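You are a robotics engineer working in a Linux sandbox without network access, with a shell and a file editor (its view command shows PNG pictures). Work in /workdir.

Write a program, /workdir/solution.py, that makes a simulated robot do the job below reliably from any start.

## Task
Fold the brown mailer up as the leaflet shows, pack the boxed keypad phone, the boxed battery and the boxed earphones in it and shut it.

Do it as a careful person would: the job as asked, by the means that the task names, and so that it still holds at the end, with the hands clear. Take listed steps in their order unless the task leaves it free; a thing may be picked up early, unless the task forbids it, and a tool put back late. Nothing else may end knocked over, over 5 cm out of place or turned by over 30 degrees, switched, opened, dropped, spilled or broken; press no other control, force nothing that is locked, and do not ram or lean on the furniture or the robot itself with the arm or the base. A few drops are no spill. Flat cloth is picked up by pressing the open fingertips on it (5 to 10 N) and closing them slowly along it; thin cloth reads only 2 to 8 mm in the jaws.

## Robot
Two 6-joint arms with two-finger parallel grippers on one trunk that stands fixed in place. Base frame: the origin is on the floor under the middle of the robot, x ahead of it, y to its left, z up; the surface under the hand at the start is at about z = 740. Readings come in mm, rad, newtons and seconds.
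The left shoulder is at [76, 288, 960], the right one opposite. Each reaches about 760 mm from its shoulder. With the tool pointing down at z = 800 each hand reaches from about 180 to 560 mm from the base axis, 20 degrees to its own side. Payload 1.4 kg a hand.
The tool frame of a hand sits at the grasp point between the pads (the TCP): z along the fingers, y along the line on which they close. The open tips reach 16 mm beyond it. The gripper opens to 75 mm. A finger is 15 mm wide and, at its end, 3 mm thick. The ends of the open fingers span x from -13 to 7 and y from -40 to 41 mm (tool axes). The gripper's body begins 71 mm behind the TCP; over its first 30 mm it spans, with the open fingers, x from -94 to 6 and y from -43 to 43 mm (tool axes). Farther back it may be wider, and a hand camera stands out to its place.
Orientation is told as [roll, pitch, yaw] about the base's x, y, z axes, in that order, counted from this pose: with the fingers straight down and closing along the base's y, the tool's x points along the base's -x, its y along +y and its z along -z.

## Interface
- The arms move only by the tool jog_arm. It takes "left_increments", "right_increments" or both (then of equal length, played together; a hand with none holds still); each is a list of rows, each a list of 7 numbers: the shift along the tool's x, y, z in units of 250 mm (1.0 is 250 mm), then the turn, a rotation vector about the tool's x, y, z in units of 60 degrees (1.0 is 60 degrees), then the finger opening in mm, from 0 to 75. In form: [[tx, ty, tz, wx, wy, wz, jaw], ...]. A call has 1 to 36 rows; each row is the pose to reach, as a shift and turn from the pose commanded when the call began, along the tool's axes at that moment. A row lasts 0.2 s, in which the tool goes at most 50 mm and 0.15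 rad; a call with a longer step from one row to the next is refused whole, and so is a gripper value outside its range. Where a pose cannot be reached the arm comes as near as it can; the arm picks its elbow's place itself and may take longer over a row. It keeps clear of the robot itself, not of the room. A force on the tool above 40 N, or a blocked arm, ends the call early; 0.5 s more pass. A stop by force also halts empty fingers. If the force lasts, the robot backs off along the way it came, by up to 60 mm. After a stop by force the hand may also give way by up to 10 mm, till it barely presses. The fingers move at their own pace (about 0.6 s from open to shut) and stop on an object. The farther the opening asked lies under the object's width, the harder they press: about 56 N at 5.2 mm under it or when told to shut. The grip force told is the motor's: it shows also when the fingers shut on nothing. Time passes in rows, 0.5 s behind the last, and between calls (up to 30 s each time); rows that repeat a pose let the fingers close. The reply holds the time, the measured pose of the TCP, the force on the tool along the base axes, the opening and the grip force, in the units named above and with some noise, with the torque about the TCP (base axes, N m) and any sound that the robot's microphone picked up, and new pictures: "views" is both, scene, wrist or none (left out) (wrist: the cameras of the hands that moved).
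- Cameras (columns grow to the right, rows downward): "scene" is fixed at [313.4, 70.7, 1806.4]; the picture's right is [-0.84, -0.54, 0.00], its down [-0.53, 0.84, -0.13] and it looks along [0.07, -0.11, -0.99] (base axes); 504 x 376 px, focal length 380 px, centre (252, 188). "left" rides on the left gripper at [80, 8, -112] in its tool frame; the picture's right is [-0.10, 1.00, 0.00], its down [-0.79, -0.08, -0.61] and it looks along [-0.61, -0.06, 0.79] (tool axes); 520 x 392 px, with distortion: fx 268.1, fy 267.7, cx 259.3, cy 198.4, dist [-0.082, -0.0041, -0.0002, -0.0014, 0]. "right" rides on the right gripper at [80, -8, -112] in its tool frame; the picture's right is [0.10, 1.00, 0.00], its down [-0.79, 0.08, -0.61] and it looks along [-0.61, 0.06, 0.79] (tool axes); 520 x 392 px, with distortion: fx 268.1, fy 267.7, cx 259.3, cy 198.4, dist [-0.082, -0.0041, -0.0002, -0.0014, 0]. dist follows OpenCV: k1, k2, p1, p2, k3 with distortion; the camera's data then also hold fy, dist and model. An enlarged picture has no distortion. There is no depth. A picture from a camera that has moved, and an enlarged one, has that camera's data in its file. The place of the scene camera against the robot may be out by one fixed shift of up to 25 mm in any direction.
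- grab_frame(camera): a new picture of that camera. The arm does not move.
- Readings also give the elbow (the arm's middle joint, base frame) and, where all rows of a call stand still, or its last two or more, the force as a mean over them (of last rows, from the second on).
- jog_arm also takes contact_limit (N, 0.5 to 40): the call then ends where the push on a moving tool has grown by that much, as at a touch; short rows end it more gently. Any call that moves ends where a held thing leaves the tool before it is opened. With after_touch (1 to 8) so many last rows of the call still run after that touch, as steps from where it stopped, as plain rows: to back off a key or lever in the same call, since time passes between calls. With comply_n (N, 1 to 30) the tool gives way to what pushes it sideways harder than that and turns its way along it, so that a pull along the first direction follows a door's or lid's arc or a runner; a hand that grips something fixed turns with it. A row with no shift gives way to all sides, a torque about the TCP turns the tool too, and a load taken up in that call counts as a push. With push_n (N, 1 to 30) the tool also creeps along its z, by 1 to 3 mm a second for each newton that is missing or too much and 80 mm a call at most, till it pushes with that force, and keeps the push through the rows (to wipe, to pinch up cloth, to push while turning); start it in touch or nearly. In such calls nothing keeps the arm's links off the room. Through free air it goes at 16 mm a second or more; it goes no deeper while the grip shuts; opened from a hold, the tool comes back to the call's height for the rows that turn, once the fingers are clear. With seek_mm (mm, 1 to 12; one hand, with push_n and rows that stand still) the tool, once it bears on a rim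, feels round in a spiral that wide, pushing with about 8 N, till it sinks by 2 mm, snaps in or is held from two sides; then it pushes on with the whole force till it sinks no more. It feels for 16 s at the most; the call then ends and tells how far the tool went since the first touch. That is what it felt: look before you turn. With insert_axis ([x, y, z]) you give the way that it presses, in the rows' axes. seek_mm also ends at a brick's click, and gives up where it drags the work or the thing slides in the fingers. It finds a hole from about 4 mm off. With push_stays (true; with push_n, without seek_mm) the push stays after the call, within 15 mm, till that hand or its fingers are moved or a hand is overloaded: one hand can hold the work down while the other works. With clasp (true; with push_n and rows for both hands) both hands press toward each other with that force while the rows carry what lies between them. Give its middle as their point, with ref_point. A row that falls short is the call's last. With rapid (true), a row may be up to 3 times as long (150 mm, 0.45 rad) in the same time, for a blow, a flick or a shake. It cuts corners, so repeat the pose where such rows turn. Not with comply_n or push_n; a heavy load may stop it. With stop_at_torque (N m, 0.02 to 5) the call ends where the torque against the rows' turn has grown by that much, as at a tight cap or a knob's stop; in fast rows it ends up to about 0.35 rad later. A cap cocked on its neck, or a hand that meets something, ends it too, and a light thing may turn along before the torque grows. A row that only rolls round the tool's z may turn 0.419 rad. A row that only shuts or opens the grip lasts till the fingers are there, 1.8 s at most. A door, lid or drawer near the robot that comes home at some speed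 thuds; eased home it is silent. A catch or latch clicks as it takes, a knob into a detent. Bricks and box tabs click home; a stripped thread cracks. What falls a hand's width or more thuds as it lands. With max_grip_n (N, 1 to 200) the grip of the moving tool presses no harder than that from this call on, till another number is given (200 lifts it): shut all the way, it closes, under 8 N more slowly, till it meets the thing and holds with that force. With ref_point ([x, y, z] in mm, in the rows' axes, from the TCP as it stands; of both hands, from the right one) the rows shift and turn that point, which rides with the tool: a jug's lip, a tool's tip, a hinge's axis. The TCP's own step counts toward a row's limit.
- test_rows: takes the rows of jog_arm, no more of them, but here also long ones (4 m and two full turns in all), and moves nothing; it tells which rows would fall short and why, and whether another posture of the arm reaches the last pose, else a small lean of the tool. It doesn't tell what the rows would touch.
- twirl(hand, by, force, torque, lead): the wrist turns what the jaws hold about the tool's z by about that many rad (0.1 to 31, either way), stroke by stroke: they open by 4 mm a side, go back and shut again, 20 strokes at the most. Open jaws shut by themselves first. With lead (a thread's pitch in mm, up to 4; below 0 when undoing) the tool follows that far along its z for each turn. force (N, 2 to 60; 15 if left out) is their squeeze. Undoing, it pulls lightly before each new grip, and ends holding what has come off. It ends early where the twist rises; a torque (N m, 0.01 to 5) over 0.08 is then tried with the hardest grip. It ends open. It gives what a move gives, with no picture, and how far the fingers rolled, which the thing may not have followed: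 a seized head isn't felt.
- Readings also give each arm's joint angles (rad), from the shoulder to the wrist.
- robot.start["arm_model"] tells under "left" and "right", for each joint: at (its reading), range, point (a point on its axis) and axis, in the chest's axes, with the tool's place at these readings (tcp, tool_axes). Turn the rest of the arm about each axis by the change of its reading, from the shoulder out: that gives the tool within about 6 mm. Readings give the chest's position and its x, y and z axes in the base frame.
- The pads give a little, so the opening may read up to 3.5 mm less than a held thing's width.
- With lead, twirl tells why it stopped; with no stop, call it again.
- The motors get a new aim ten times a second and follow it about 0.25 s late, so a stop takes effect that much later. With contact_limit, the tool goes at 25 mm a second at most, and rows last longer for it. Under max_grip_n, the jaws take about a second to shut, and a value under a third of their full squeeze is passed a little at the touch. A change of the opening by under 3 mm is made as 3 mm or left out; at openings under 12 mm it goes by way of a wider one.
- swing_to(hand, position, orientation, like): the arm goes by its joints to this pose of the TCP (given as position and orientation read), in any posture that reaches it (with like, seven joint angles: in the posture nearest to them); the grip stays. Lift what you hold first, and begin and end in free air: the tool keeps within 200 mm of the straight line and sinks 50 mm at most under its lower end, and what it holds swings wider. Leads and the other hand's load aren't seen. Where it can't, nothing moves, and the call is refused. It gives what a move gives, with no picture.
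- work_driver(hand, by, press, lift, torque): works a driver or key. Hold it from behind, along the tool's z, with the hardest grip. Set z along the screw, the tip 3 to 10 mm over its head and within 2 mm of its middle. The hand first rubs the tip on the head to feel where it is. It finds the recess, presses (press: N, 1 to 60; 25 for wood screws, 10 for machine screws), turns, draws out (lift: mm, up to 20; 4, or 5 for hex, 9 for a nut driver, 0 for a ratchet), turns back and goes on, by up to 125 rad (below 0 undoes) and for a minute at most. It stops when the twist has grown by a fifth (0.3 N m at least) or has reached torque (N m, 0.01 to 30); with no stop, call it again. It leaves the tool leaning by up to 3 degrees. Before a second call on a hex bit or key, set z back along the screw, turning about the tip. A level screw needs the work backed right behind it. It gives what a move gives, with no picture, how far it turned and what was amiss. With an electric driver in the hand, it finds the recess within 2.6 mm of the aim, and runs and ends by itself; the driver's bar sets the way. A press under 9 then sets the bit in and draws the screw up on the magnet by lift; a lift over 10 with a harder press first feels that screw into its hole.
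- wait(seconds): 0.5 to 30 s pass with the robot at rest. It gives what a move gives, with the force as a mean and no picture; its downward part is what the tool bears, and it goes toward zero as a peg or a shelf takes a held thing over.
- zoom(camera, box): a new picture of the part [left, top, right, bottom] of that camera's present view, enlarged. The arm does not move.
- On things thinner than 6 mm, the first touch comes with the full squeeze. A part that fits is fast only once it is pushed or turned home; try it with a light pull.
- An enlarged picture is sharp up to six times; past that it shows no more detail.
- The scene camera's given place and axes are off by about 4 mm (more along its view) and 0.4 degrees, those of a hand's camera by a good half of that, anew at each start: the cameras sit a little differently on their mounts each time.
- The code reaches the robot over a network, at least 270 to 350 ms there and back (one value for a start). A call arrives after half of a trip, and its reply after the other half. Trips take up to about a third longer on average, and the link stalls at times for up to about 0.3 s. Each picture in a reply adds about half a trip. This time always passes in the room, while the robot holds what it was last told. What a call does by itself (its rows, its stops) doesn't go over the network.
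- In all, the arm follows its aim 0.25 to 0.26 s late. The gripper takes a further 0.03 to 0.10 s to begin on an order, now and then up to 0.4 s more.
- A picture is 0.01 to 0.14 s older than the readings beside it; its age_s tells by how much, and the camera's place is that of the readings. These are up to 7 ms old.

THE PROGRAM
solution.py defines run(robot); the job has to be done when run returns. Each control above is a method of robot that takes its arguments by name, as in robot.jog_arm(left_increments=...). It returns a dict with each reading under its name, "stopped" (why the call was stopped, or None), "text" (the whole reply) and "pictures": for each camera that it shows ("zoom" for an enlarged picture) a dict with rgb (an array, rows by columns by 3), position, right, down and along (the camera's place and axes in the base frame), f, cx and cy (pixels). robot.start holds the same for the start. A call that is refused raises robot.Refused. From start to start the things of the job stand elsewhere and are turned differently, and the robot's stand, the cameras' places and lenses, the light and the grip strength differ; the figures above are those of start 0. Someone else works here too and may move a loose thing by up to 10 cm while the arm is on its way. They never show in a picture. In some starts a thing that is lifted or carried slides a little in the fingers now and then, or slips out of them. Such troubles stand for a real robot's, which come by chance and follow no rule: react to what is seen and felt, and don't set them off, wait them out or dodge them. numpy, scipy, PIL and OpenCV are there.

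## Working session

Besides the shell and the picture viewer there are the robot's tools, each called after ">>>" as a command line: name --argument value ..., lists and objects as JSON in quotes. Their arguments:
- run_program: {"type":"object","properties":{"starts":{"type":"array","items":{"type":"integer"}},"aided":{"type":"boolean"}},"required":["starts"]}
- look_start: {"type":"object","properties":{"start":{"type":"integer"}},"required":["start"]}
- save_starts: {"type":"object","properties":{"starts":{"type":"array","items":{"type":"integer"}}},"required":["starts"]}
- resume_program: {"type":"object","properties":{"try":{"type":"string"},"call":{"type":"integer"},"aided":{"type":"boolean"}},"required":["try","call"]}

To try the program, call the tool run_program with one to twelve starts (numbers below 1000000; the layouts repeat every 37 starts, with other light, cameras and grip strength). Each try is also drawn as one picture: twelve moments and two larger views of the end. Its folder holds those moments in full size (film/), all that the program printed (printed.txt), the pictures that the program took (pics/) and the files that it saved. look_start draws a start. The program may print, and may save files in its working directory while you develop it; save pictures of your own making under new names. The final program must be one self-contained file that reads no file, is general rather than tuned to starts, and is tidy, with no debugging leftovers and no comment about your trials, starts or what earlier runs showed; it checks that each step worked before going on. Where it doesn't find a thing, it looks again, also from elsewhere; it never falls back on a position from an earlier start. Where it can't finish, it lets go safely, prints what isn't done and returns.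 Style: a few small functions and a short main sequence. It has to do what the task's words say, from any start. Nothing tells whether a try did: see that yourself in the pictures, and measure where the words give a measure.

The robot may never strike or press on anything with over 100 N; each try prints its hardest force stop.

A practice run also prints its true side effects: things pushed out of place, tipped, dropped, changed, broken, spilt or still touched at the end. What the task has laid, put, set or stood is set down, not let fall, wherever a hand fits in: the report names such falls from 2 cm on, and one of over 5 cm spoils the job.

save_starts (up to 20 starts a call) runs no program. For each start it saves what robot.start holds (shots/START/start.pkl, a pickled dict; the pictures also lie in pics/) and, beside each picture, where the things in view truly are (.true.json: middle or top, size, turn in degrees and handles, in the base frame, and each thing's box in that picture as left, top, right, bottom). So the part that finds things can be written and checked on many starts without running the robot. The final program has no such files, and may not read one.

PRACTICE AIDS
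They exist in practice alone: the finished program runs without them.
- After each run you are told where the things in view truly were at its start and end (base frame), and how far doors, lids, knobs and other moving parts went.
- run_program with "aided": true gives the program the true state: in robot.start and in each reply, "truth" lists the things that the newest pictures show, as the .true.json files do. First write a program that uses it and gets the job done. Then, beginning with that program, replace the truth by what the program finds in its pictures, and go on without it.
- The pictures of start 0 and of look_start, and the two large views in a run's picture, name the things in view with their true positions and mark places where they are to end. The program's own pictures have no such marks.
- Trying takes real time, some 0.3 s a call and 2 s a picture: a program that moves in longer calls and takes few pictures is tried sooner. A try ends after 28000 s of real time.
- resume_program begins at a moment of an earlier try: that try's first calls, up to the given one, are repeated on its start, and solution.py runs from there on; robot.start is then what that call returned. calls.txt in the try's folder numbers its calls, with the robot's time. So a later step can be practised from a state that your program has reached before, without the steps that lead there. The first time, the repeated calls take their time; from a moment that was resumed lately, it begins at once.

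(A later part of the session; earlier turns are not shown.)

```bash
cd /workdir && cat src/f_fold.py src/g_sides.py
```

```text
# ---------------------------------------------------------------- folding the end walls and their ears

BACK, FRONT, LID, TUCK = ("back", 0), ("front", 0), ("lid", 0), ("tuck", 0)
END = {BACK: 1, FRONT: -1}
EDGE, HEEL = (4, 0, 16), (-4.5, 0, 16)                       # the shut tips at their straight and their slanted edge
WORK, NEAR = Mailer(450, -10, 0), Mailer(422, -10, 0)


def ear(wall, side):
    return wall[0] + " ear", side


def read(table, angle):
    """The values that a table, with angles in its first column, gives for an angle."""
    angles, *columns = np.transpose(table)
    return [np.interp(angle, angles, column) for column in columns]


def slant(lean, twist):
    """Lean and twist of a hand that comes in from its side, leaning along the line on which it closes."""
    s, c = sincos(twist)
    return (lean * s, -lean * c), twist


def hold(job, side, spot, lean, twist, force, height=30):
    """Aims that set the shut fingers down on the card and press."""
    return [job.box.aim(side, (*spot, z), lean, twist, 0, np.multiply(force, share))
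            for z, share in ((height, 0), (14, 0), (5, 0.1), (5, 1))]


def shifted(job, side, aim, *shifts):
    """The aim, without its force, moved by each of these shifts in the mailer's frame."""
    return [replace(aim, point=aim.point + yaw(job.box.heading) @ [x, y * side, z], force=np.zeros(3)) for x, y, z in shifts]


def rise(job, side, height=30):
    """Aims that ease a hand's pressure and lift it straight up."""
    return shifted(job, side, job.arms[side].aim, (0, 0, 3), (0, 0, height))


def aside(job, side):
    """Where a hand waits, clear of the box and with a view of it."""
    return job.box.aim(side, (-20, 200, 140), (10, -45))


def gate(job, side, twist=-90):
    """Where a hand turns on its way in over the floor, or out."""
    return job.box.aim(side, (-10, 170, 110), (5, -28), twist)


def hold_front(job, side, force=13):
    """Pinch the front wall, stand it upright, draw the box to the near work place and press it down."""
    def grip(angle, z, jaw, force=0):
        x = -59 - 50 * sincos(angle)[1]
        return box.aim(side, (x, 48, z), (0, -22), -90, jaw, (0, -0.15 * force, -force))
    box = job.box
    rest, box.angle[FRONT] = box.angle[FRONT], 90
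    job.move({side: [gate(job, side), grip(rest, 95, 44)]})
    job.move({side: [grip(rest, 38, 44)] * 2 + [grip(90, 38, 20)] + [grip(90, 38, 0)] * 4}, 20)
    if np.linalg.norm(box.place - NEAR.place) > 15 or abs(box.heading) > 5:
        box.place, box.heading = NEAR.place.copy(), NEAR.heading
        job.move({side: [grip(90, 38, 0, 0.5)] * 2}, 8)
    job.move({side: [grip(90, 38, 0, force)]})
    job.measure({-side: [aside(job, -side)]}, {BACK: (box.angle[BACK] - 12, 95)})


def let_go(job, side, jaw=36):
    """Ease a hand's pressure, open it, and lift it out."""
    eased, up = shifted(job, side, job.arms[side].aim, (0, 0, 1), (0, 10, 60))
    job.move({side: [eased] * 2 + [replace(eased, jaw=jaw)] * 4 + [replace(up, jaw=jaw), gate(job, side)]}, 25)


def survey(job, folds):
    job.measure({side: [aside(job, side)] for side in NAME}, folds)


def scrape(job, side, flap, x, edge, peak, push=8):
    """Lift a flat flap by the friction of one pad on its cut edge."""
    def pad(angle, out=0, push=0, lift=0, z=0.5):
        box = job.box.folded({(flap, side): angle})
        return box.aim(side, (x, edge + out, z), (0, -8), 0, 56, (0, -push, lift), (1, 28, 16), flap)
    job.move({side: [pad(0, 8, z=50), pad(0, 8, z=8)]}, 25)
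    job.move({side: [pad(0, 8, 0, -1), pad(0, 8, 0, -3), pad(0, 8, 0, -3), pad(0, 3, 1, -2), pad(0, 0, 2, -2)]
              + [pad(0, 0, push, lift) for lift in np.arange(-2, 1.1, 0.5)]}, 4)
    job.move({side: [pad(angle, 0, push, 1) for angle in np.linspace(5, peak, 5)]}, 3)
    job.move({side: [pad(peak, 0, 1, 1), pad(peak - 5, 12), pad(peak / 2, 25)]}, 10)


def loosen_ear(job, wall):
    """Bend a wall's left ear off the table, so that a finger fits under it."""
    end, flap = END[wall], ear(wall, LEFT)
    for _ in range(4):
        if job.box.angle[flap] > 8:
            return
        job.move({RIGHT: hold(job, RIGHT, (15 * end + 15, 48), (14, -22), -90, (0, -3, -17))}, 25)
        scrape(job, LEFT, flap[0], 83 * end, 149.5, 48)
        job.measure({LEFT: [job.box.aim(LEFT, (70 * end - 10, 190, 70), (5, -35), 10, 75)]}, {flap: (0, 45)})
        job.move({RIGHT: rise(job, RIGHT)})
    raise Failed("an ear does not come off the table")


PRIES = {                                   # wall's angle, finger's y and z on the wall, its lean, twist and roll
    BACK: [(0, 100, 3, 66, 35, 0), (3, 98, 2, 66, 35, 0), (10, 94, 0, 66, 35, 0), (20, 91, -2, 68, 30, 8),
           (40, 90, -3, 72, 20, 20), (64, 90, -3, 74, 12, 33)],
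    FRONT: [(0, 100, 3, 66, 30, 0), (3, 98, 2, 66, 30, 0), (10, 93, 0, 66, 28, 0), (20, 92, -2, 66, 28, 0),
            (40, 91, -3, 66, 28, 0), (60, 90, -3, 63, 32, 0), (85, 90, -3, 58, 38, 0)]}


def pry(job, wall):
    """Wedge the lower one of the open fingers under the ear and raise the wall on it."""
    end, table = END[wall], PRIES[wall]
    peak, rest = table[-1][0], table[-1][0] / 2
    outer, inner = (112, 84) if wall == BACK else (107, 97)

    def finger(angle, push=0, lift=0, x=outer, out=0, up=0):
        y, z, lean, twist, roll = read(table, angle)
        return job.box.folded({wall: angle}).aim(LEFT, (x * end, y + out, z + up), *slant(lean, twist), 75,
                                                 (0, -push, lift), (3, 37.5, 16), wall[0], -roll)
    holder = (hold(job, RIGHT, (10, 15), (15, -25), -90, (2, -3, -18)) if wall == BACK else
              hold(job, RIGHT, (5, 28), (14, -27), -95, (-1.5, -4, -17)))
    job.move({LEFT: [job.box.aim(LEFT, (inner * end, 175, 30), *slant(50, 20), 75, tip=(3, 37.5, 16)),
                     finger(0, x=inner, out=70, up=17), finger(0, x=inner, out=60, up=3)], RIGHT: holder}, 25)
    job.move({LEFT: [finger(0, 0, -0.5, inner + 3, 45), finger(0, 1, 0, 104, 20, 1), finger(0, 2, -0.5, out=3), finger(0, 4)]}, 6)
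    job.move({LEFT: [finger(3, 4, 5)]}, 3); note('3', LEFT)
    job.follow({LEFT: [finger(row[0], 3 if row[0] < 30 or wall == BACK else 1, 5) for row in table[2:]]}, [LEFT], most=9); note('pried', LEFT)
    job.move({LEFT: [finger(0.77 * peak, lift=1.5), finger(rest, up=-3), finger(rest, x=inner + 10, out=80)]}, 12)
    job.measure({LEFT: [job.box.aim(LEFT, (65 * end, 200, 65), (10, -48), 10, 75), job.box.aim(LEFT, (30 * end + 10, 185, 135), (15, -35), 5)]},
                {wall: (0, 70), ear(wall, LEFT): (0, 90)})
    job.move({RIGHT: rise(job, RIGHT)})


BACK_PUSH = [                               # wall's angle, finger's place on the blank, its lean and twist, its push
    (30, 184, 108, -24, 20, -74, 15, 2), (55, 184, 108, -14, 11, -75, 8, 2), (75, 184, 108, -8, 0, -72, 0, 2),
    (95, 184, 108, -4, -7, -66, -6, 2), (122, 184, 108, -3, -8, -54, -8, 2), (132, 150, 69, -3, -8, -38, -35, 3),
    (142, 114, 30, -3, -8, -24, -70, 5), (155, 114, 30, -3, -8, -24, -70, 10), (170, 114, 30, -3, -8, -24, -70, 14)]


def push_back(job):
    """Bend the back wall forward by the lid's wing and let it spring back. Once it stands half way,
    the other hand holds a side flap instead of the floor, and the finger slides down onto the wall and irons it."""
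    rest = job.box.angle[BACK]
    peak, after = (170, 85) if rest > 52 else (122, 62)

    def finger(angle, share=0, out=0, off=0):
        x, y, z, *lean, twist, push = read(BACK_PUSH, angle)
        return job.box.folded({BACK: angle}).aim(LEFT, (x, y + out, z - off), lean, twist, 0,
                                                 np.array([-0.25, 0, 1]) * push * share, EDGE, "back")

    def holder(angle):
        lean, force = read([(55, 18, 16), (75, 28, 14), (95, 38, 11), (120, 47, 9)], angle)
        return (hold(job, RIGHT, (10, 157), (5, -28), 0, (1, -3, -16)) if peak > 130 else
                hold(job, RIGHT, (-30, 22), (lean, -10), -90, (2.3, 0, -force)))
    angles = [row[0] for row in BACK_PUSH if rest + 15 < row[0] <= peak]
    job.move({LEFT: [finger(rest, out=92, off=-15), finger(rest, out=67)], RIGHT: holder(0)}, 25)
    job.move({LEFT: [finger(rest, off=2), finger(rest + 10, 0.25)]}, 12)
    for angle in angles:
        job.follow({LEFT: [finger(angle, 1)], RIGHT: holder(angle)[-1:]}, [LEFT], step=18, most=3 + read(BACK_PUSH, angle)[-1], slack=7); note('%d'%angle, LEFT, RIGHT)
    angles = [angle for angle in angles[-2::-1] if angle > after] + [after]
    job.move({LEFT: [finger(angle, 0.4 * (angle > after)) for angle in angles] + [finger(after, off=5), finger(after, out=72, off=5)],
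              RIGHT: [holder(angle)[-1] for angle in angles]}, 20)
    job.measure({LEFT: [job.box.aim(LEFT, (40, 210, 150), (10, -45), 10), job.box.aim(LEFT, (-30, 190, 170), (20, -35), 25)]},
                {BACK: (15, 110), **{ear(BACK, side): (-50, 40) for side in NAME}})
    job.move({RIGHT: rise(job, RIGHT)})


def push_front(job):
    """Ride up the front wall with the fingers' slanted edge and press it nearly flat onto the floor."""
    def finger(angle, off=0, share=1, y=65):
        lean, twist, down = read([(45, 36, 55, 0.5), (80, 32, 18, 0.5), (100, 15, 0, 6), (125, 10, 0, 6), (150, 18, 0, 1), (175, 22, 0, 1)], angle)
        s, c = sincos(max(135 - lean - angle, 0))
        return job.box.folded({FRONT: angle}).aim(LEFT, (-122 + 20 * c, y, -20 * s - off), (lean, -22), twist, 0,
                                                  np.array([down, 0, 4.5]) * share, HEEL, "front")

    def holder(angle):
        pull, force = read([(40, 1, 16), (90, 1.5, 16), (120, 1, 16), (150, 0.5, 9), (170, 0, 9)], angle)
        return hold(job, RIGHT, (30, 25), (15, -22), -95, (-pull, -3, -force))
    rest, peak = job.box.angle[FRONT], 178
    job.move({LEFT: [finger(rest + 10, 25, 0, 170), finger(rest, 10, 0, 130)], RIGHT: holder(rest)}, 25)
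    job.move({LEFT: [finger(rest, 8, 0), finger(rest + 10, 0, 0.3)]}, 10)
    angles = np.linspace(rest + 25, peak, 8)
    job.follow({LEFT: [finger(angle) for angle in angles], RIGHT: [holder(angle)[-1] for angle in angles]}, [LEFT], step=12, most=11, slack=6); note('peak', LEFT, RIGHT)
    job.move({LEFT: [finger(angle, 0, (angle - 90) / (peak - 90)) for angle in np.linspace(peak, 90, 5)[1:]]
              + [finger(90, 15, 0), finger(90, 15, 0, 170)]}, 15)
    job.move({RIGHT: rise(job, RIGHT, 12) + [job.box.aim(RIGHT, (0, 60, 70), (16, -18), -92), gate(job, RIGHT)]})
    survey(job, {FRONT: (30, 110), **{ear(FRONT, side): (-50, 40) for side in NAME}})


def raise_wall(job, wall):
    """Stand an end wall up. Card springs back by half, so it has to be bent nearly flat onto the floor."""
    job.move({RIGHT: [gate(job, RIGHT)]})
    for _ in range(7):
        if job.box.angle[wall] > 82:
            return
        if job.box.angle[wall] < 18:
            loosen_ear(job, wall)
            pry(job, wall)
        else:
            (push_back if wall == BACK else push_front)(job)
    raise Failed("the %s wall does not stay up" % wall[0])


def centre(job):
    """Slide the box to the work place by its flat side flaps."""
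    box = job.box
    for _ in range(4):
        if np.linalg.norm(box.place - WORK.place) < 15 and abs(box.heading) < 5:
            return
        drag(job, [between(box, WORK, share) for share in np.linspace(0, 1, 5)], {side: (-25, 190 * side, 0) for side in NAME})
        survey(job, {})
    raise Failed("the mailer does not slide to the work place")


def bend(job, side, fold, spot, postures, force, lead=25, way=(0, 1, 0.25)):
    """Push a panel at a spot with the shut fingers, up to the last angle of their postures, and let it spring back.
    The postures are rows of angle, lean and twist; the fingers come and go along `way`."""
    def finger(angle, push=0):
        *lean, twist = read(postures, angle)
        return job.box.folded({fold: angle}).aim(side, (*spot, -4), lean, twist, 0, (0, 0, push), EDGE, fold[0])
    rest, peak = job.box.angle[fold], postures[-1][0]
    first, after = finger(rest - lead), max(0.55 * peak, rest)
    job.move({side: shifted(job, side, first, np.multiply(way, 70) + 50 * UP, np.multiply(way, 40))})
    job.move({side: [first]}, 12); note('at', side)
    job.follow({side: [finger(angle, force) for angle in np.linspace(min(rest + 15, peak), peak, 8)]}, [side], step=16, most=3 * force, slack=5); note('peak', side)
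    job.move({side: [finger(peak + share * (after - peak), force * (1 - share)) for share in (0.3, 0.65, 1)]
              + shifted(job, side, finger(after - 4), np.multiply(way, 15), np.multiply(way, 80) + 20 * UP)}, 15); note('off', side)
    job.box.angle[fold] = after


EAR_STROKES = [                             # wall, the ear's angle below which the stroke is needed, postures
    (BACK, 40, [(-62, 0, -55, -45), (-38, 8, -55, -30), (0, 15, -55, -15), (40, 15, -55, 0), (70, 15, -55, 15), (100, 22, -49, 30)]),
    (BACK, 72, [(25, 10, -48, -114), (60, 20, -48, -114), (90, 15, -48, -105), (125, 15, -47, -100), (160, 25, -45, -90)]),
    (FRONT, 72, [(0, 30, -40, -75), (70, 30, -40, -60), (110, 18, -44, -65), (160, 2, -46, -75)])]


def fold_ears(job, side):
    """Swing both ears of a side in between the walls."""
    ears = [ear(wall, side) for wall in END]
    for _ in range(3):
        hold_front(job, -side)
        for wall, below, postures in EAR_STROKES:
            if job.box.angle[ear(wall, side)] < below:
                bend(job, side, ear(wall, side), (74 * END[wall], 139), postures, 1.5, 25 + 5 * END[wall])
        let_go(job, -side)
        survey(job, {**{flap: (-40, 110) for flap in ears}, **{wall: (60, 100) for wall in END}})
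        if min(job.box.angle[flap] for flap in ears) >= 72:
            return
    raise Failed("the ears do not stay in")


# ---------------------------------------------------------------- the double side walls

def rolled(job, side, outer, curl):
    """The mailer with a side's outer wall at an angle and its two further creases curled by so much in all."""
    rim = min(0.7 * curl, 90)
    return job.box.folded({("outer", side): outer, ("rim", side): rim, ("inner", side): curl - rim})


def lift_side(job, side):
    """Bend a side flap off the table by the friction of one pad on its cut edge."""
    def pad(angle, out=0, push=0, lift=0, z=0.5):
        box = rolled(job, side, angle, min(angle, 20))
        return box.aim(side, (-30, 229 + out, z), (angle / 3, -8 - angle / 3), 0, 56, (0, -push, lift), (1, 28, 16), "inner")
    job.move({side: [pad(0, 8, z=50), pad(0, 8, z=8)]}, 25)
    job.move({side: [pad(0, 8, 0, -1), pad(0, 8, 0, -3), pad(0, 8, 0, -3), pad(0, 3, 1, -2), pad(0, 0, 2, -2)]
              + [pad(0, 0, 7, lift) for lift in np.arange(-2, 1.1, 0.5)]
              + [pad(angle, 0, push, 1.2) for angle, push in ((3, 6), (10, 5), (20, 4), (35, 3), (60, 2.5))]}, 4); note('lifted', side, -side)
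    job.move({side: [pad(45, 0, 1, 0.5), pad(30, 3), pad(25, 25)]}, 10)
    job.measure({side: [aside(job, side)]}, {("outer", side): (0, 60), ("rim", side): (0, 15)})


def square_back(job, side):
    """Nudge the back wall upright, till its ears stand on the floor."""
    def finger(angle, push=0, y=122):
        return job.box.folded({BACK: angle}).aim(side, (175, y, -4), (6, -64), -20, 0, (0, 0, push), EDGE, "back")
    rest = job.box.angle[BACK]
    job.move({side: [finger(rest - 10, y=175)]})
    job.move({side: [finger(rest - 10)]}, 20)
    job.follow({side: [finger(rest + 3, 0.5), finger(99, 1.5)]}, [side], most=3); note('square', side, -side)
    job.move({side: [finger(85), finger(85, y=185)]}, 15); note('off', side)
    job.box.angle[BACK] = 90


ROLL = [                                    # outer wall's angle, curl, finger's lean, jaw, push inward and down, its depth
    (70, 20, -55, 0, 1.2, -0.4, -1.5), (88, 25, -50, 0, 1.7, 0, -1.5), (90, 50, -40, 20, 1.8, 1.5, -1.5),
    (90, 75, -25, 52, 1.2, 2.5, -1.5), (90, 90, -15, 58, 0.5, 2.8, -1.5), (90, 105, -8, 56, 0, 2.7, 0),
    (90, 120, -3, 51, 0, 2.4, 0), (90, 130, 0, 46, 0, 2.2, 0), (90, 140, 0, 40, 0, 1.8, 0),
    (90, 150, 0, 34, 0, 1.5, 0), (90, 160, 0, 27, 0, 1, 0)]


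def roll_side(job, side):
    """Stand the outer wall up, curl the inner one down inside it with one finger, and pinch the two together."""
    def finger(outer, curl, lean, jaw, inward, down, z, y=214):
        aim = rolled(job, side, outer, curl).aim(side, (-22, y, z), (22, lean), 0, jaw, tip=(1, -jaw / 2, 16), on="inner")
        return replace(aim, force=yaw(job.box.heading) @ [0, -inward * side, -down])

    def pinch(jaw, down=0.5, z=20):
        return job.box.aim(side, (-21, 101 - max(jaw, 10) / 2, z), (22, 0), 0, jaw, (0, 0, -down))
    rest = job.box.angle["outer", side]
    job.move({side: [finger(rest, 10, -50, 0, 0, 0, -18, 260)]})
    job.move({side: [finger(rest, 10, -55, 0, 0, 0, -18)]}, 12); note('under', side)
    for row in [(rest + 15, 15, -55, 0, 0.7, -0.8, -6)] + ROLL:
        job.follow({side: [finger(*row)]}, [side], step=15, most=5, slack=4 + (row[1] < 100))
        if row[1] in (25, 90, 130, 160): note('%d %d' % row[:2], side)
    job.move({side: [pinch(20)] * 2 + [pinch(13)] * 3})
    job.move({side: [pinch(7)] * 4}); note('7', side)
    job.move({side: [pinch(7, 0)] + [pinch(20, 0)] * 4 + [pinch(20, 0, 90)]}); note('up', side)
    job.box.angle.update({("outer", side): 90, ("rim", side): 80, ("inner", side): 99})


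def seat_tabs(job, side, push):
    """Press the double wall down while the other hand pushes its inner foot out, over the slots."""
    def rim(z, down=0, inward=0):
        return job.box.aim(side, (-12, 81, z), (22, -52), 0, 0, (0, -inward, -down))

    def foot(y, z, push=0):
        return job.box.aim(-side, (-12, -y, z), (22, -36), 0, 0, (0, -push, 0))
    over = job.box.aim(-side, (-15, 60, 130), (22, -25))
    job.move({side: [gate(job, side, 0), rim(90)], -side: [over, foot(40, 90)]})
    job.move({side: [rim(73), rim(66, 1), rim(65, 5)], -side: [foot(70, 30), foot(78, 15)]}, 10); note('on', side, -side)
    job.move({side: [rim(65, 5, push / 3)] * 2 + [rim(65, 2.5 * push, push / 3)] * 3, -side: [foot(87, 14, 1), foot(88, 14, push)]}, 5); note('push', side, -side)
    job.move({side: [rim(65, 8)], -side: [foot(75, 15)]}, 10)
    job.move({side: [rim(67), rim(95), gate(job, side, 0)], -side: [foot(40, 90), over]})


def fold_side(job, side):
    """Raise a side's outer wall and roll its inner wall over the ears, till both tabs have clicked into the floor."""
    locked = job.arms.clicks + 2
    hold_front(job, -side)
    square_back(job, side)
    for _ in range(4):
        if job.box.angle["outer", side] < 15:
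            lift_side(job, side)
    roll_side(job, side)
    let_go(job, -side)
    job.box.angle.update({BACK: 87, FRONT: 88})
    for push in (4, 6, 8):
        survey(job, {})
        if job.arms.clicks >= locked:
            return
        seat_tabs(job, side, push)
    raise Failed("the tabs of the %s wall do not lock" % NAME[side])
```

```bash
cd /workdir && cat src/h_goods.py src/i_lid.py dev/harness.py dev/runner.py dev/x18.py dev/x16.py
```

```text
# ---------------------------------------------------------------- the goods

PAD = (0, 0, 9)                                              # the part of the pads that holds a good
BERTHS = {                                  # place in the box, heading for the left hand, tilt, the leans that fit in
    "phone": ((2, 0, CARD), -90, 7, (25, 15, 35)),
    "battery": ((0, 33, CARD + 19), 0, 0, (30, 38, 24)),
    "earphones": ((0, -33, CARD + 19), 0, 0, (30, 38, 24))}


def grasp(place, heading, lean, up=0, jaw=0, down=0):
    """The aim that holds a good across its width, leaning along its length."""
    return Mailer(*place[:2], heading).aim(LEFT, (0, 0, place[2] - TABLE + 11 + up), (lean, 0), 0, jaw, (0, 0, -down), PAD)


def ease(job, side, aim):
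    """How far an arm stays, at an aim, from its limits, the trunk and what stands beside the table."""
    parts, radii = np.array([aim.place(part) for part in ((80, 0, -121), (-75, 0, -72), (-44, 0, -166))]), np.array([25, 45, 80])
    trunk = np.hypot(np.maximum(parts[:, 0] - 163, 0), np.maximum(parts[:, 2] - 875, 0))
    room = np.minimum(trunk, job.table.margins(parts)[:, 1] + 25) - radii
    return min(*room, 150 * inverse(side, aim.place((0, 0, 0)), aim.R)[1])


def way_to_take(job, place, heading, leans):
    """Hand, heading and lean for taking a good that lies so, or None."""
    side = min(NAME, key=lambda side: abs(place[1] - 300 * side))
    ways = [(side, turn, lean) for lean in leans for turn in heading % 180 - np.array([0, 180])]
    scores = [min(30, *(ease(job, side, grasp(place, turn, lean, up)) for up in (0, 75))) for _, turn, lean in ways]
    return ways[np.argmax(scores)] if max(scores) > 10 else None


def seen_in(job, good, views, height=0):
    for view in views:
        job.sight.adopt(job.sight.gather(), view)
        if good.spot(view, job.table, height):
            return True
    return False


SEARCH = [((270, 330, 160), (0, 0), 0), ((400, 230, 230), (5, 10), 20), ((480, 300, 230), (25, -5), 0), ((290, 240, 230), (-15, 5), 40)]


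def seek(job, good):
    """Look for a good on the table, from more and more places."""
    for posture in SEARCH:
        views = job.views({side: [Mailer(0, 0, 0).aim(side, *posture, jaw=75)] for side in NAME})
        halves = (job.overview(np.array([480, 270.0 * side, TABLE]), 330) for side in sorted(NAME, reverse=good.size[0] > 100))
        if seen_in(job, good, halves) or seen_in(job, good, views):
            return True
    return False


def draw_near(job, good):
    """Press a fingertip on a good that no hand can take, and slide it to where one can."""
    side = min(NAME, key=lambda side: abs(good.place[1] - 300 * side))
    way = unit([450, 300 * side, TABLE] - good.place)
    reach = good.place - [60, 300 * side, TABLE]

    def finger(shift, up, press=0):
        lean = np.interp(np.linalg.norm(reach + shift * way), [200, 450, 640], [-25, 10, 45])
        aim = grasp(good.place + shift * way, np.degrees(np.arctan2(reach[1], reach[0])), lean, good.size[2] - 10 + up)
        return replace(aim, tip=TIP, force=press * (0.45 * way * (shift > 0) - UP))
    job.move({side: [parked(side), finger(0, 60), finger(0, 10)]})
    job.move({side: [finger(0, 0, 1), finger(0, 0, 5), finger(5, 0, 5), finger(100, 0, 5), finger(100, 3), finger(100, 60)]}, 12)
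    job.move({side: [parked(side)]})
    good.place = good.place + 100 * way


def take(job, good, side, heading, lean):
    """Look at a good from just above it, and lift it. Gives the heading at which it is held, or None."""
    meant, jaw = good.place, min(good.size[1] + 24, 75)
    job.move({side: [replace(parked(side), jaw=jaw)]})
    found = seen_in(job, good, job.views({side: [grasp(meant, heading / 2, lean, 110, jaw), grasp(meant, heading, lean, 75, jaw)]}))
    turn = (good.heading - heading + 90) % 180 - 90; note('hover %s %s %.0f m%.0f' % (good.name, fmt(good.place), good.heading, good.misfit))
    if found and np.linalg.norm(good.place - meant) < 25 and abs(turn) < 15:
        heading += turn
        job.move({side: [grasp(good.place, heading, lean, up, jaw) for up in (40, 15, 0, 0)] + [grasp(good.place, heading, lean)] * 4}, 20); note('grip', side)
        if abs(job.arms[side].width - good.size[1] + 2) < 5:
            if job.arms.move({side: [grasp(good.place, heading, lean, 32)]}, 20, carrying=True):
                return heading
    if not found:
        good.place = None
    job.move({side: shifted(job, side, replace(job.arms[side].aim, jaw=75), (0, 0, 0), (0, 0, 0), (0, 0, 70)) + [parked(side)]})


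def set_down(job, good, side, way, final):
    """Carry a good along the way and let go of it once it rests at the final aim. False if it was lost."""
    held = (job.arms.move({side: way + shifted(job, side, final, (0, 0, 25))}, 35, carrying=True) and
            job.arms.move({side: shifted(job, side, final, (0, 0, 4)) + [final] * 2}, 8, carrying=True) and job.arms[side].width > 20); note('down', side)
    opened = replace(job.arms[side].aim, jaw=good.size[1] + 9 if held else 0, force=np.zeros(3))
    job.move({side: [opened] * 4 + shifted(job, side, opened, (0, 0, 90))}, 20)
    return held


def busy_map(job, stages):
    """For each cell of GRID, its distance from where the blank will pass and the hands will work."""
    free = np.ones(GRID.shape[:2], np.uint8)
    for box in stages:
        x, y, _ = np.moveaxis(np.clip((GRID - box.place) @ yaw(box.heading) + 300.5, 0, 599).astype(int), -1, 0)
        free[PATTERN[y, x] >= 0] = 0
    x, y, _ = np.moveaxis((GRID - stages[-1].place) @ yaw(stages[-1].heading), -1, 0)
    free[(x > -160) & (y < 330) & ((y > -280) & (x < 140) | (y > -150) & (x < 290))] = 0
    return 4 * cv2.distanceTransform(free, cv2.DIST_L2, 5)


def clearance(busy, good, place, heading):
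    corners = np.array([(x, y, 0) for x in (-0.5, 0, 0.5) for y in (-0.5, 0.5)]) * good.size @ yaw(heading).T + place
    return map_coordinates(busy, ((corners - GRID[0, 0])[:, :2] / 4).T, order=1).min()


def shelve(job, good, busy):
    """Move a good to the nearest free place from which a hand can pack it."""
    way = way_to_take(job, good.place, good.heading, (15, 25, 0, 35, -15, 42, -28))
    if way is None:
        return draw_near(job, good)
    side, heading, lean = way
    others = [other.place for other in job.goods if other is not good and other.place is not None] + [job.box.place]
    places = [np.array([x, y * side, TABLE]) for x in range(300, 601, 20) for y in range(230, 461, 15)]
    options = [(min(clearance(busy, good, place, turn), 25) * 20 - np.linalg.norm(place - good.place) / 2 - abs(turn) / 4, n, turn)
               for n, place in enumerate(places) for turn in (0, -45 * side, -90 * side)
               if job.table.inside(place) > 25 + good.size[0] / 2 and np.linalg.norm(others - place, axis=1).min() > 60 + good.size[0] / 2]
    for _, n, turn in sorted(options, reverse=True):
        if ease(job, side, grasp(places[n], turn, lean, 32)) > 15 and way_to_take(job, places[n], turn, BERTHS[good.name][3]):
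            heading = take(job, good, side, heading, lean)
            if heading is not None:
                over = [grasp((good.place + places[n]) / 2, (heading + turn) / 2, lean, 32), grasp(places[n], turn, lean, 32)]
                held = set_down(job, good, side, over, grasp(places[n], turn, lean, down=1))
                good.place, good.heading = places[n] if held else None, turn
                job.move({side: [parked(side)]})
            return
    raise Failed("there is no room for the %s" % good.name)


def clear_goods(job, stages):
    """Move the goods out of the way of the blank, which is to pass through the stages."""
    busy = busy_map(job, stages)
    for good in job.goods:
        seek(job, good)
    for good in job.goods * 4:
        if (good.place is not None or seek(job, good)) and clearance(busy, good, good.place, good.heading) < 8:
            shelve(job, good, busy)


def lay_in(job, good, side, heading, lean):
    """Take a good and lay it in its berth."""
    (x, y, z), turn, tilt, _ = BERTHS[good.name]
    box = job.box

    def over(y, z, down=0):
        aim = grasp(box.place + yaw(box.heading) @ [x, y, z], box.heading + turn * side, lean, down=down)
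        return replace(aim, R=rot(yaw(box.heading) @ np.radians([0, -tilt, 0])) @ aim.R)
    heading = take(job, good, side, heading, lean)
    if heading is not None:
        beside = over(250 * side, 90)
        turning = grasp((good.place + beside.point) / 2 * [1, 1, 0] + TABLE * UP, (heading + box.heading + turn * side) / 2, lean, 70)
        set_down(job, good, side, [turning, beside, over(y, 90)], over(y, z + 0.4 * tilt, 1))
        job.move({side: [over(y, 105), over(200 * side, 105)]})


def packed(job, good):
    """Whether a good is seen to lie inside the box."""
    box, height = job.box, BERTHS[good.name][0][2]
    for side in NAME:
        views = job.views({side: [box.aim(side, (-25, 75, 150), (12, -12), -20, 75)], -side: [aside(job, -side)]})[:1]
        job.move({side: [aside(job, side)]})
        if seen_in(job, good, views, height) and (abs(box.local(LEFT, good.place)[:2]) < [38, 62]).all():
            return True
    return False


def pack(job, good):
    for _ in range(6):
        if good.place is None and not seek(job, good):
            break
        way = way_to_take(job, good.place, good.heading, BERTHS[good.name][3])
        if way is None:
            shelve(job, good, busy_map(job, [job.box]))
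            continue
        survey(job, {})
        lay_in(job, good, *way)
        if packed(job, good):
            return
        good.place = None
    raise Failed("the %s is not in the box" % good.name)


# ---------------------------------------------------------------- the lid

WING_STROKE = [(0, 5, -60, -25), (60, 10, -60, -10), (100, 18, -58, 0), (140, 30, -52, -15)]
TUCK_ROLL = [(0, 0, -55), (30, -2, -48), (60, -18, -35), (100, -36, -18), (138, -48, -5)]     # tuck, lid, hand's lean


def fold_wing(job, side):
    hold_front(job, -side)
    bend(job, side, ("wing", side), (168, 125), WING_STROKE, 1.5, 15)
    let_go(job, -side)
    survey(job, {LID: (-10, 40), ("wing", side): (30, 110)})


def fold_tuck(job):
    """Take the tuck flap loosely between the fingers and turn the hand about its crease, leaning the lid back for room."""
    def fork(angle, jaw=6, out=0, lid=None):
        back, lean = read(TUCK_ROLL, angle)
        lid = back if lid is None else lid
        s, c = sincos(-lean)
        return job.box.folded({TUCK: angle, LID: lid}).aim(LEFT, (263 + out * c, 45 + out * s, 1.5), (0, lean), -90, jaw, on="tuck", roll=-angle - lid)

    def rim(z, down=0):
        return job.box.aim(RIGHT, (-20, 81, z), (22, -52), 0, 0, (0, -0.15 * down, -down))
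    lid, peak, rest = job.box.angle[LID], TUCK_ROLL[-1][0], 80
    job.move({LEFT: [fork(0, 50, 130, lid), fork(0, 50, 65, lid)], RIGHT: [gate(job, RIGHT, 0), rim(85)]})
    job.move({LEFT: [fork(0, 50, 0, lid)] + [fork(0)] * 4, RIGHT: [rim(70), rim(66, 1), rim(65, 14)]}, 15); note('fork', LEFT, RIGHT)
    for angle in (30, 60, 80, 100, 120, peak):
        job.follow({LEFT: [fork(angle)]}, [LEFT], step=25, most=4, slack=8); note('%d' % angle, LEFT)
    job.move({LEFT: [fork(110, lid=-25), fork(rest, lid=-10)] + [fork(rest, 30, 0, -10)] * 2 + [fork(rest, 30, 70, -10)]}, 15); note('off', LEFT, RIGHT)
    job.move({RIGHT: [rim(66), rim(95)], LEFT: [gate(job, LEFT, -45)]})
    survey(job, {LID: (-35, 20), TUCK: (30, 110)})


# ======== practice harness
import pickle, sys, os
np.set_printoptions(precision=2,suppress=True,linewidth=200)
def fmt(v,d=0): return '('+' '.join('%.*f'%(d,x) for x in v)+')'
class Spy:
    def __init__(s,r,n=0): s._r=r; s.n=n; s.start=r.start; s.last=r.start; s.Refused=r.Refused; s.log=[]; s.pics=[]
    def __getattr__(s,k):
        def call(**a):
            r=s.last=getattr(s._r,k)(**a); s.n+=1
            for key in r:
                if 'reach' in key or 'sound' in key or 'heard' in key: print('  !',s.n,key[:22],str(r[key])[:110])
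            if r.get('stopped'): print('  STOP',s.n,r['stopped'][:100])
            s.log.append({**{x:r[x] for x in r if x!='pictures'},'n':s.n})
            if r.get('pictures'): s.pics.append({**r,'n':s.n})
            return r
        return call
TN={'front wall':'front','back wall':'back','lid':'lid','tuck flap':'tuck','front ear':'front ear','back ear':'back ear','outer wall':'outer','wall top':'rim','inner wall':'inner','lid wing':'wing'}
def true_angles(r):
    out={}
    for t in r.get('truth') or []:
        if 'now' in t:
            w=t['name'].split()[2:]; s={'left':1,'right':-1}.get(w[0],0); out[TN[' '.join(w[abs(s):])],s]=t['now']
    return out
def true_pose(r):
    for t in r.get('truth') or []:
        if t['name']=='brown mailer': return np.array([*t['centre'][:2],TABLE]),(t['yaw']+270)%360-180,t['tilt']
def short(k): return ''.join(w[0] for w in k[0].split())+{0:k[0][1:3],1:'L',-1:'R'}[k[1]]
G={'seen':{}}
def note(tag,*sides,sync=False):
    r=G['spy'].last; arms,box=G['arms'],G['box']; T=true_angles(r); P=true_pose(r)
    ch=' '.join('%s=%g'%(short(k),v) for k,v in T.items() if abs(v-G['seen'].get(k,0))>.9); G['seen'].update(T)
    m='' if not P or fmt(P[0][:2])+str(P[1:])==G.get('pose') else 'M%s h%d t%d'%(fmt(P[0][:2]),P[1],P[2])
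    if P: G['pose']=fmt(P[0][:2])+str(P[1:])
    print(G['spy'].n,tag,*['%s%s F%s%s'%(NAME[s][0],fmt(box.local(s,arms[s].tip())),fmt(yaw(-box.heading)@arms[s].force()*[1,s,1],1),' w%.0f'%arms[s].width if arms[s].aim.jaw or arms[s].width>1 else '') for s in sides],m,ch)
    if sync and P: box.place,box.heading=P[:2]; box.angle.update(T)
_search=Sight.search
def _s2(self,views,folds):
    n=_search(self,views,folds); T=true_angles(G['spy'].last); b=self.box; P=true_pose(G['spy'].last)
    print(G['spy'].n,' see',n,fmt(b.place[:2],1),'%.1f'%b.heading,'/%s %d'%(fmt(P[0][:2]),P[1]) if P else '',' '.join('%s=%.1f/%s'%(short(f),b.angle[f],T.get(f)) for f in folds)); return n
Sight.search=_s2
def checkpoint(name):
    j=G['job']; a=j.arms; d={k:v for k,v in vars(j).items() if k not in('robot','arms','box','sight','scene')}
    pickle.dump(dict(n=G['spy'].n,arms={s:dict(command=a[s].command,error=a[s].error,aim=vars(a[s].aim)) for s in NAME},box=vars(j.box),sight=(j.sight.state,j.sight.doubt),scene=j.scene.lens,rest=d),open('ck_%s.pkl'%name,'wb')); print('== checkpoint',name,G['spy'].n,'t=%.0f'%G['spy'].last.get('time',0))
def begin(robot,resume=None):
    spy=G['spy']=Spy(robot)
    if resume:
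        import glob
        d=pickle.load(open(glob.glob('/workdir/runs/%s*/ck_%s.pkl'%resume)[0],'rb')); spy.n=d['n']
        j=Job.__new__(Job); j.robot=spy; j.arms=arms=Arms(spy); j.box=Mailer(0,0,0); vars(j.box).update(d['box']); j.scene=View(d['scene']); j.sight=Sight(arms,j.box); j.sight.state,j.sight.doubt=d['sight']; vars(j).update(d['rest'])
        for s in NAME: vars(arms[s]).update(d['arms'][s]); arms[s].aim=Aim(**d['arms'][s]['aim'])
    else: j=Job(spy)
    G.update(job=j,arms=j.arms,box=j.box); return j
def end():
    pickle.dump(G['spy'].log,open('log.pkl','wb')); pickle.dump(G['spy'].pics,open('pics.pkl','wb'))

def run(robot):
    job=begin(robot,RESUME)
    try: main(job)
    except SystemExit: print('aborted')
    except Failed as e: print('FAILED',e)
    finally: end()
def main(job):
    if not hasattr(job,'table'): job.table=Table([job.scene]); job.goods=goods()
    for good in job.goods: pack(job,good); note('packed '+fmt(job.box.local(LEFT,good.place))+' %.0f'%good.heading)
    checkpoint('packed'); job.overview(job.box.place,200)
def PRE(job):
    job.box.angle.update({BACK:88,FRONT:89,LID:1,**{ear(w,s):89 for w in END for s in NAME},**{(n,s):a for n,a in (('outer',90),('rim',81),('inner',98)) for s in NAME}}); job.arms.state=dict(job.box.angle); job.move({s:[aside(job,s)] for s in NAME})
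    fake_goods(job,int(o.get('k',30)))
RESUME=('051_start30','side-1')
def main(job):
    for side in NAME: fold_wing(job,side)
    checkpoint('wings')
    fold_tuck(job); checkpoint('creased')
    job.overview(job.box.place,200)
def PRE(job):
    job.box.angle.update({BACK:88,FRONT:89,LID:1,**{ear(w,s):89 for w in END for s in NAME},**{(n,s):a for n,a in (('outer',90),('rim',81),('inner',98)) for s in NAME}}); job.arms.state=dict(job.box.angle); job.move({s:[aside(job,s)] for s in NAME})
RESUME=('051_start30','side-1')
```

```bash
cd /workdir && cat src/d_see.py
```

```text
# ---------------------------------------------------------------- seeing

PANELS = list(OUTLINES)
FOLDS = PANELS[1:]
PATTERN = np.full((600, 600), -1, np.int8)                   # the flat blank, 1 px a mm: which panel is where
for number, outline in enumerate(OUTLINES.values()):
    cv2.fillPoly(PATTERN, [np.int32((outline + 300) * 16)], number, shift=4)


def border(outline, step=4):
    """Points along the sides of an outline, and the way out of it at each."""
    area = cv2.contourArea(np.float32(outline), True)
    points, ways = [], []
    for a, b in zip(outline, np.roll(outline, -1, 0)):
        along = unit(b - a)
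        for s in np.arange(2.5, np.linalg.norm(b - a) - 2, step):
            points.append([*(a + s * along), CARD / 2])
            ways.append(np.sign(area) * np.array([along[1], -along[0], 0]))
    return np.array(points), np.array(ways)


BORDERS = [border(outline) for outline in OUTLINES.values()]


class View:
    """A picture. R and p are its camera's axes and place as now believed."""

    def __init__(self, picture, arm=None):
        self.lens, self.arm = picture, arm
        self.R, self.p = np.c_[picture["right"], picture["down"], picture["along"]], np.array(picture["position"])
        self.told = self.R, self.p
        if arm:
            self.q = arm.q
            p, R, _, _ = forward(arm.side, arm.q)
            self.told = R.T @ self.R, R.T @ (self.p - p)
        self.rgb = cv2.GaussianBlur(np.float32(picture["rgb"]), (0, 0), 0.8) + 4
        red, blue = self.rgb[..., 0], self.rgb[..., 2]
        self.warmth, self.brown = np.log(red / blue), red - 0.85 * blue

    def pose(self, error):
        """The camera's axes and place, given the errors of its mount."""
        R, p = self.told
        R, p = rot(error[-3:]) @ R, p + error[-6:-3]
        if self.arm:
            place, tool, _, _ = forward(self.arm.side, self.q + error[:6])
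            R, p = tool @ R, tool @ p + place + error[6:9]
        return R, p

    def project(self, points):
        """Rows and columns at which points of the room show."""
        lens = self.lens
        x, y, z = np.moveaxis((points - self.p) @ self.R, -1, 0)
        x, y = x / np.maximum(z, 1e-3), y / np.maximum(z, 1e-3)
        k1, k2, p1, p2, _ = lens.get("dist", np.zeros(5))
        r = np.minimum(x * x + y * y, 2.5)
        gain = 1 + k1 * r + k2 * r * r
        column = (x * gain + 2 * p1 * x * y + p2 * (r + 2 * x * x)) * lens["f"] + lens["cx"] - 0.5
        row = (y * gain + 2 * p2 * x * y + p1 * (r + 2 * y * y)) * lens.get("fy", lens["f"]) + lens["cy"] - 0.5
        return row, column

    def ground(self, pixels, height):
        """Where the lines of sight through these pixels (column, row) come down to a height over the table."""
        lens = self.lens
        inner = np.array([[lens["f"], 0, lens["cx"] - 0.5], [0, lens.get("fy", lens["f"]), lens["cy"] - 0.5], [0, 0, 1]])
        flat = cv2.undistortPoints(np.float32(pixels), inner, np.float32(lens.get("dist", np.zeros(5))))[:, 0]
        rays = np.c_[flat, np.ones(len(flat))] @ self.R.T
        return np.float32(self.p[:2] + rays[:, :2] * (TABLE + height - self.p[2]) / np.minimum(rays[:, 2:], -0.05))

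    def tints(self):
        """How much warmer, greener and lighter than the table top each pixel is."""
        red, green, blue = np.moveaxis(np.log(self.rgb), -1, 0)
        tints = [red - blue, green - (red + blue) / 2, (red + green + blue) / 3]
        seen = np.array([self.sample(tint, GRID[70:230:2, 100:350:2]).ravel() for tint in tints]).T
        seen = seen[seen[:, 2] > np.nanpercentile(seen[:, 2], 90) - 0.9]
        table = np.median(seen[seen[:, 0] < np.percentile(seen[:, 0], 5) + 0.13], 0)
        return [tint - value for tint, value in zip(tints, table)]

    def sample(self, image, points):
        return map_coordinates(image, self.project(points), order=1, cval=np.nan)

    def edges(self, points, ways, reach):
        """How many `ways` (a pixel each) from each point the card ends and the table begins, else nan."""
        steps = np.arange(-reach - 4, reach + 4.1, 0.5)
        line = points[:, None] + steps[:, None] * ways[:, None]
        brown, warmth = self.sample(self.brown, line), self.sample(self.warmth, line)
        drop = brown[:, 4:-12] - brown[:, 12:-4]
        inside, beyond = warmth[:, 2:-14], np.minimum(warmth[:, 16:], warmth[:, 12:-4])
        drop[~((inside > 0.25) & (inside - beyond > 0.42) & (drop > 0.4 * brown[:, 2:-14]))] = 0
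        best = np.argmax(drop * (1 - 0.3 * abs(steps[8:-8]) / reach), 1)
        near = best[:, None] + np.arange(3, 14)
        slope = np.maximum(np.take_along_axis(brown, near - 1, 1) - np.take_along_axis(brown, near + 1, 1), 0) ** 2
        found = (slope * steps[near]).sum(1) / (slope.sum(1) + 1e-9)
        return np.where(drop.max(1) > 8, found, np.nan)


def silhouette(box, view):
    """Points of the room where the mailer should end in a view, a pixel's way outward there, and their panels."""
    world = yaw(box.heading)
    frames = [(world @ R, world @ p + box.place) for R, p in (box.frame(*panel) for panel in PANELS)]
    parts = []
    for number, ((R, p), (flat, out)) in enumerate(zip(frames, BORDERS)):
        points, out = flat @ R.T + p, out @ R.T
        facing = (view.p - points[0]) @ R[:, 2]
        points = points + np.sign(facing) * R[:, 2] * CARD / 2
        rays = points - view.p
        far = np.linalg.norm(rays, axis=1, keepdims=True)
        ways = np.cross(np.cross(out, R[:, 2]), rays)
        ways *= np.sign((ways * out).sum(1, keepdims=True)) * far / np.linalg.norm(ways, axis=1, keepdims=True) / view.lens["f"]
        keep = abs(facing) > 0.12 * far[:, 0]
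        parts.append((points[keep], ways[keep], np.full(keep.sum(), number)))
    points, ways, owners = map(np.concatenate, zip(*parts))
    size = np.linalg.norm(ways, axis=1, keepdims=True)
    free = np.ones(len(points), bool)
    for number, (R, p) in enumerate(frames):
        eye = R.T @ (view.p - p)
        for margin in (3.5, 7):
            rays = (points + ways * np.maximum(margin / size, margin) - view.p) @ R
            depth = (CARD / 2 - eye[2]) / (rays[:, 2] + 1e-9)
            x, y = np.clip(eye[:2] + depth[:, None] * rays[:, :2] + 300.5, 0, 599).astype(int).T
            free &= (PATTERN[y, x] != number) | (depth < 0) | (owners == number)
    return points[free], ways[free], owners[free]


def agreement(box, view):
    """How much card, less table, a view shows where the mailer would be."""
    mask = np.zeros(view.brown.shape, np.uint8)
    for panel, (flat, _) in zip(PANELS, BORDERS):
        R, p = box.frame(*panel)
        rows, columns = view.project((flat[::2] @ R.T + p) @ yaw(box.heading).T + box.place)
        cv2.fillPoly(mask, [np.int32(np.clip(np.c_[columns, rows], -2000, 2000))], 1)
    return np.clip((view.warmth[mask > 0] - 0.15) / 0.3, -1, 1).sum()


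GRID = np.stack(np.meshgrid(np.arange(-100, 1100, 4.0), np.arange(-900, 900, 4.0), [TABLE], indexing="ij"), -1)[:, :, 0]


def find_blank(view):
    """Place and heading at which a flat blank stands out best from the table in a view."""
    warmth = np.float32(np.clip(np.nan_to_num(view.sample(view.warmth, GRID)), -0.3, 0.7))
    around = np.stack(np.meshgrid(*[np.arange(-80, 81) * 4.0] * 2, [0], indexing="ij"), -1)[:, :, 0]
    best = (-np.inf,)
    for heading in range(-180, 180, 3):
        x, y, _ = np.moveaxis(np.clip(around @ yaw(heading) + 300.5, 0, 599).astype(int), -1, 0)
        card = np.uint8(PATTERN[y, x] >= 0)
        inner, outer = card - cv2.erode(card, np.ones((15, 15))), cv2.dilate(card, np.ones((11, 11))) - card
        kernel = card / card.sum() + inner / inner.sum() - 2.0 * outer / outer.sum()
        score = cv2.filter2D(warmth, -1, np.float32(kernel))[60:220, 100:350]
        i, j = np.unravel_index(score.argmax(), score.shape)
        best = max(best, (score[i, j], *GRID[i + 60, j + 100, :2], heading))
    return best[1:]


class Table:
    """The table top: a rectangle of known size, laid over what views show in its colour."""
    HALF = np.array([375, 500])

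    def __init__(self, views):
        signs = []
        for view in views:
            warm = view.sample(view.tints()[0], GRID[::2, ::2])
            signs.append(np.where(np.isnan(warm), 0, np.where(warm < 0.15, 1, -0.1)))
        signs, best = np.float32(np.max(signs, 0)), (-np.inf,)
        around = np.stack(np.meshgrid(*[np.arange(-78, 79) * 8.0] * 2, [0], indexing="ij"), -1)[:, :, 0]
        for heading in range(-90, 90):
            kernel = (abs(around @ yaw(heading))[..., :2] < self.HALF).all(2)
            score = cv2.filter2D(signs, -1, np.float32(kernel), borderType=cv2.BORDER_CONSTANT)
            i, j = np.unravel_index(score.argmax(), score.shape)
            best = max(best, (score[i, j], heading, 2 * i, 2 * j))
        self.heading, self.middle = best[1], GRID[best[2:]]

    def inside(self, points):
        """How far points lie from the nearest edge; below zero beyond it."""
        return self.margins(points).min(-1)

    def margins(self, points):
        """How far points lie from the long edges and from the ends."""
        return self.HALF - abs((points - self.middle) @ yaw(self.heading))[..., :2]


@dataclass
class Good:
    """A boxed good, the test of its colour, and where it was last seen."""
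    name: str
    size: tuple
    coloured: callable
    place: np.ndarray = None
    heading: float = 0.0

    def spot(self, view, table, height=0, slack=14):
        """Look for the good in a view, lying at a height over the table. True if a patch has its colour and size."""
        mask = cv2.morphologyEx(np.uint8(self.coloured(*view.tints())), cv2.MORPH_CLOSE, np.ones((5, 5)))
        found = []
        for contour in cv2.findContours(mask, cv2.RETR_EXTERNAL, cv2.CHAIN_APPROX_SIMPLE)[0]:
            hull = cv2.convexHull(contour)
            if cv2.contourArea(hull) < 100:
                continue
            foot, top = (cv2.convexHull(view.ground(hull, height + up)) for up in (0, self.size[2]))
            area, shared = cv2.intersectConvexConvex(foot, top)
            if area > 500:
                (x, y), sides, heading = cv2.minAreaRect(shared)
                misfit = abs(np.sort(sides)[::-1] - self.size[:2]).max() + 40 * (1 - area / np.prod(sides))
                if table.inside(np.array([x, y, 0])) > -10:
                    found.append((misfit, x, y, heading + 90 * (sides[0] < sides[1])))
        misfit, x, y, heading = min(found, default=(np.inf, 0, 0, 0))
        self.misfit = misfit
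        if misfit < slack:
            self.place, self.heading = np.array([x, y, TABLE + height]), heading
        return misfit < slack


def goods():
    return [Good("phone", (124, 54, 19), lambda warm, green, light: (warm > 0.12) & (warm < 0.55) & (light + 2 * warm > 0.45) & (light > -0.1)),
            Good("battery", (68, 44, 16), lambda warm, green, light: warm > 0.92),
            Good("earphones", (72, 46, 17), lambda warm, green, light: (green < -0.17) & (warm < 0.4))]


def carries(fold, panel):
    """Whether a panel moves when a crease is folded."""
    while panel[0] != "floor" and panel != fold:
        parent = CREASES[panel[0]][0]
        panel = parent, panel[1] * (parent in SIDED)
    return panel == fold


CARRIES = np.array([[carries(fold, panel) for fold in FOLDS] for panel in PANELS])
POSE, ANGLES, JITTER = np.arange(3), 3 + np.arange(len(FOLDS)), np.arange(-6, 0)
MOUNT = {"left": ANGLES[-1] + 1 + np.arange(15), "right": ANGLES[-1] + 16 + np.arange(15), "scene": np.arange(-12, -6)}
ARM_SPREAD = [0.03, 0.02, 0.02, 0.07, 0.04, 0.04, 8, 8, 4, 2, 2, 2, 0.006, 0.006, 0.006]


class Sight:
    """One filter for all that pictures tell: the mailer's place and creases, and the errors of arms and cameras."""

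    def __init__(self, arms, box):
        self.arms, self.box = arms, box
        spread = np.r_[25, 25, 3, np.zeros(len(FOLDS)), ARM_SPREAD, ARM_SPREAD, 15, 15, 15, 0.008, 0.008, 0.008, np.zeros(6)]
        self.state, self.doubt = np.zeros(len(spread)), np.diag(spread ** 2)

    def unsettle(self, index, spread):
        """Forget what was known of these parts of the state."""
        self.doubt[index, :] = self.doubt[:, index] = 0
        self.doubt[index, index] = np.square(spread)

    def gather(self):
        box = self.box
        return np.r_[box.place[:2], box.heading, [box.angle[fold] for fold in FOLDS], self.state[ANGLES[-1] + 1:-6], np.zeros(6)]

    def adopt(self, state, view=None):
        self.state = state
        self.box.place[:2], self.box.heading = state[:2], state[2]
        self.box.angle.update(zip(FOLDS, state[ANGLES]))
        for arm in self.arms.arm.values():
            arm.error = state[MOUNT[arm.name]]
        if view:
            R, p = view.pose(state[self.mount(view)])
            view.R, view.p = rot(state[-3:]) @ R, p + state[-6:-3]

    def mount(self, view):
        return MOUNT[view.arm.name if view.arm else "scene"]

    def slopes(self, view, points, ways, owners):
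        """How many pixels each edge point moves outward as each part of the state grows."""
        box, normal = self.box, ways / (ways ** 2).sum(1, keepdims=True)
        J = np.zeros((len(points), len(self.state)))
        J[:, :2], J[:, 2] = normal[:, :2], np.cross(points - box.place, normal)[:, 2] * np.pi / 180
        for n, (name, side) in enumerate(FOLDS):
            (R, p), (_, (x, y), (dx, dy)) = box.frame(name, side), CREASES[name]
            pivot = box.place + yaw(box.heading) @ (R @ [x, y * side, CARD / 2] + p)
            axis = yaw(box.heading) @ R @ [dy * side, -dx, 0]
            J[:, ANGLES[n]] = CARRIES[owners, n] * (np.cross(points - pivot, normal) @ axis) * np.pi / 180
        J[:, JITTER] = -np.c_[normal, np.cross(points - view.p, normal)]
        error = self.state[self.mount(view)]
        R0, p0 = view.pose(error)
        for index, nudge in zip(self.mount(view), np.eye(len(error)) * 1e-4):
            R, p = view.pose(error + nudge)
            J[:, index] = J[:, JITTER] @ np.r_[p - p0, rotvec(R @ R0.T)] / 1e-4
        return J

    def search(self, views, folds):
        """Learn from views after the mailer may have shifted and these creases may stand anywhere in their ranges."""
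        self.unsettle(POSE, [15, 15, 6])
        angles = ANGLES[[FOLDS.index(fold) for fold in folds]]
        self.unsettle(angles, 8)
        state, doubt = self.gather(), self.doubt.copy()
        for view in views:
            self.adopt(state, view)

        def score(state):
            self.adopt(state)
            return sum(agreement(self.box, view) for view in views)
        moves = np.eye(len(state))
        for size in (12, 12, 6, 6, 3):
            for index, (low, high) in zip(angles, folds.values()):
                state = max((state + (angle - state[index]) * moves[index] for angle in np.arange(low, high + 1, 3.0)), key=score)
            for move in moves[POSE] * [[size], [size], [size / 2]]:
                state = max((state + steps * move for steps in (0, -1, 1, -2, 2)), key=score)
        self.adopt(state)
        for reach in (14, 6):
            self.doubt = doubt.copy()
            self.state[ANGLES[-1] + 1:] = state[ANGLES[-1] + 1:]
            seen = sum(self.fit(view, reach) for view in views)
        return seen

    def fit(self, view, widest=45):
        """Learn from a view. Gives how many edge points agree with the mailer as it is then believed."""
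        self.unsettle(JITTER, np.repeat([0.6, 0.003], 3))
        prior = self.gather()
        self.adopt(prior, view)
        reach, doubt = None, self.doubt
        for _ in range(12):
            points, ways, owners = silhouette(self.box, view)
            J = self.slopes(view, points, ways, owners)
            if reach is None:
                reach = min(2.5 * np.sqrt(np.percentile(((J @ doubt) * J).sum(1), 80)), widest)
            reach = max(int(reach), 3)
            miss = view.edges(points, ways, reach)
            J, miss = J[np.isfinite(miss)], miss[np.isfinite(miss)]
            target, left = miss + J @ (self.state - prior), miss
            for _ in range(4):
                scale = max(reach / 5, 0.8)
                weight = 1 / (1 + (left / scale) ** 2) ** 2 / scale ** 2
                doubt = np.linalg.solve(np.eye(len(prior)) + self.doubt @ (J.T * weight) @ J, self.doubt)
                change = doubt @ J.T @ (weight * target)
                left = target - J @ change
            self.adopt(prior + change, view)
            if reach == 3 and np.sqrt(np.mean((left - miss) ** 2)) < 0.15:
                break
            reach *= 0.7
        self.doubt = (doubt + doubt.T) / 2
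        self.left, self.found = left, len(points)
        return int((abs(left) < 1).sum())
```

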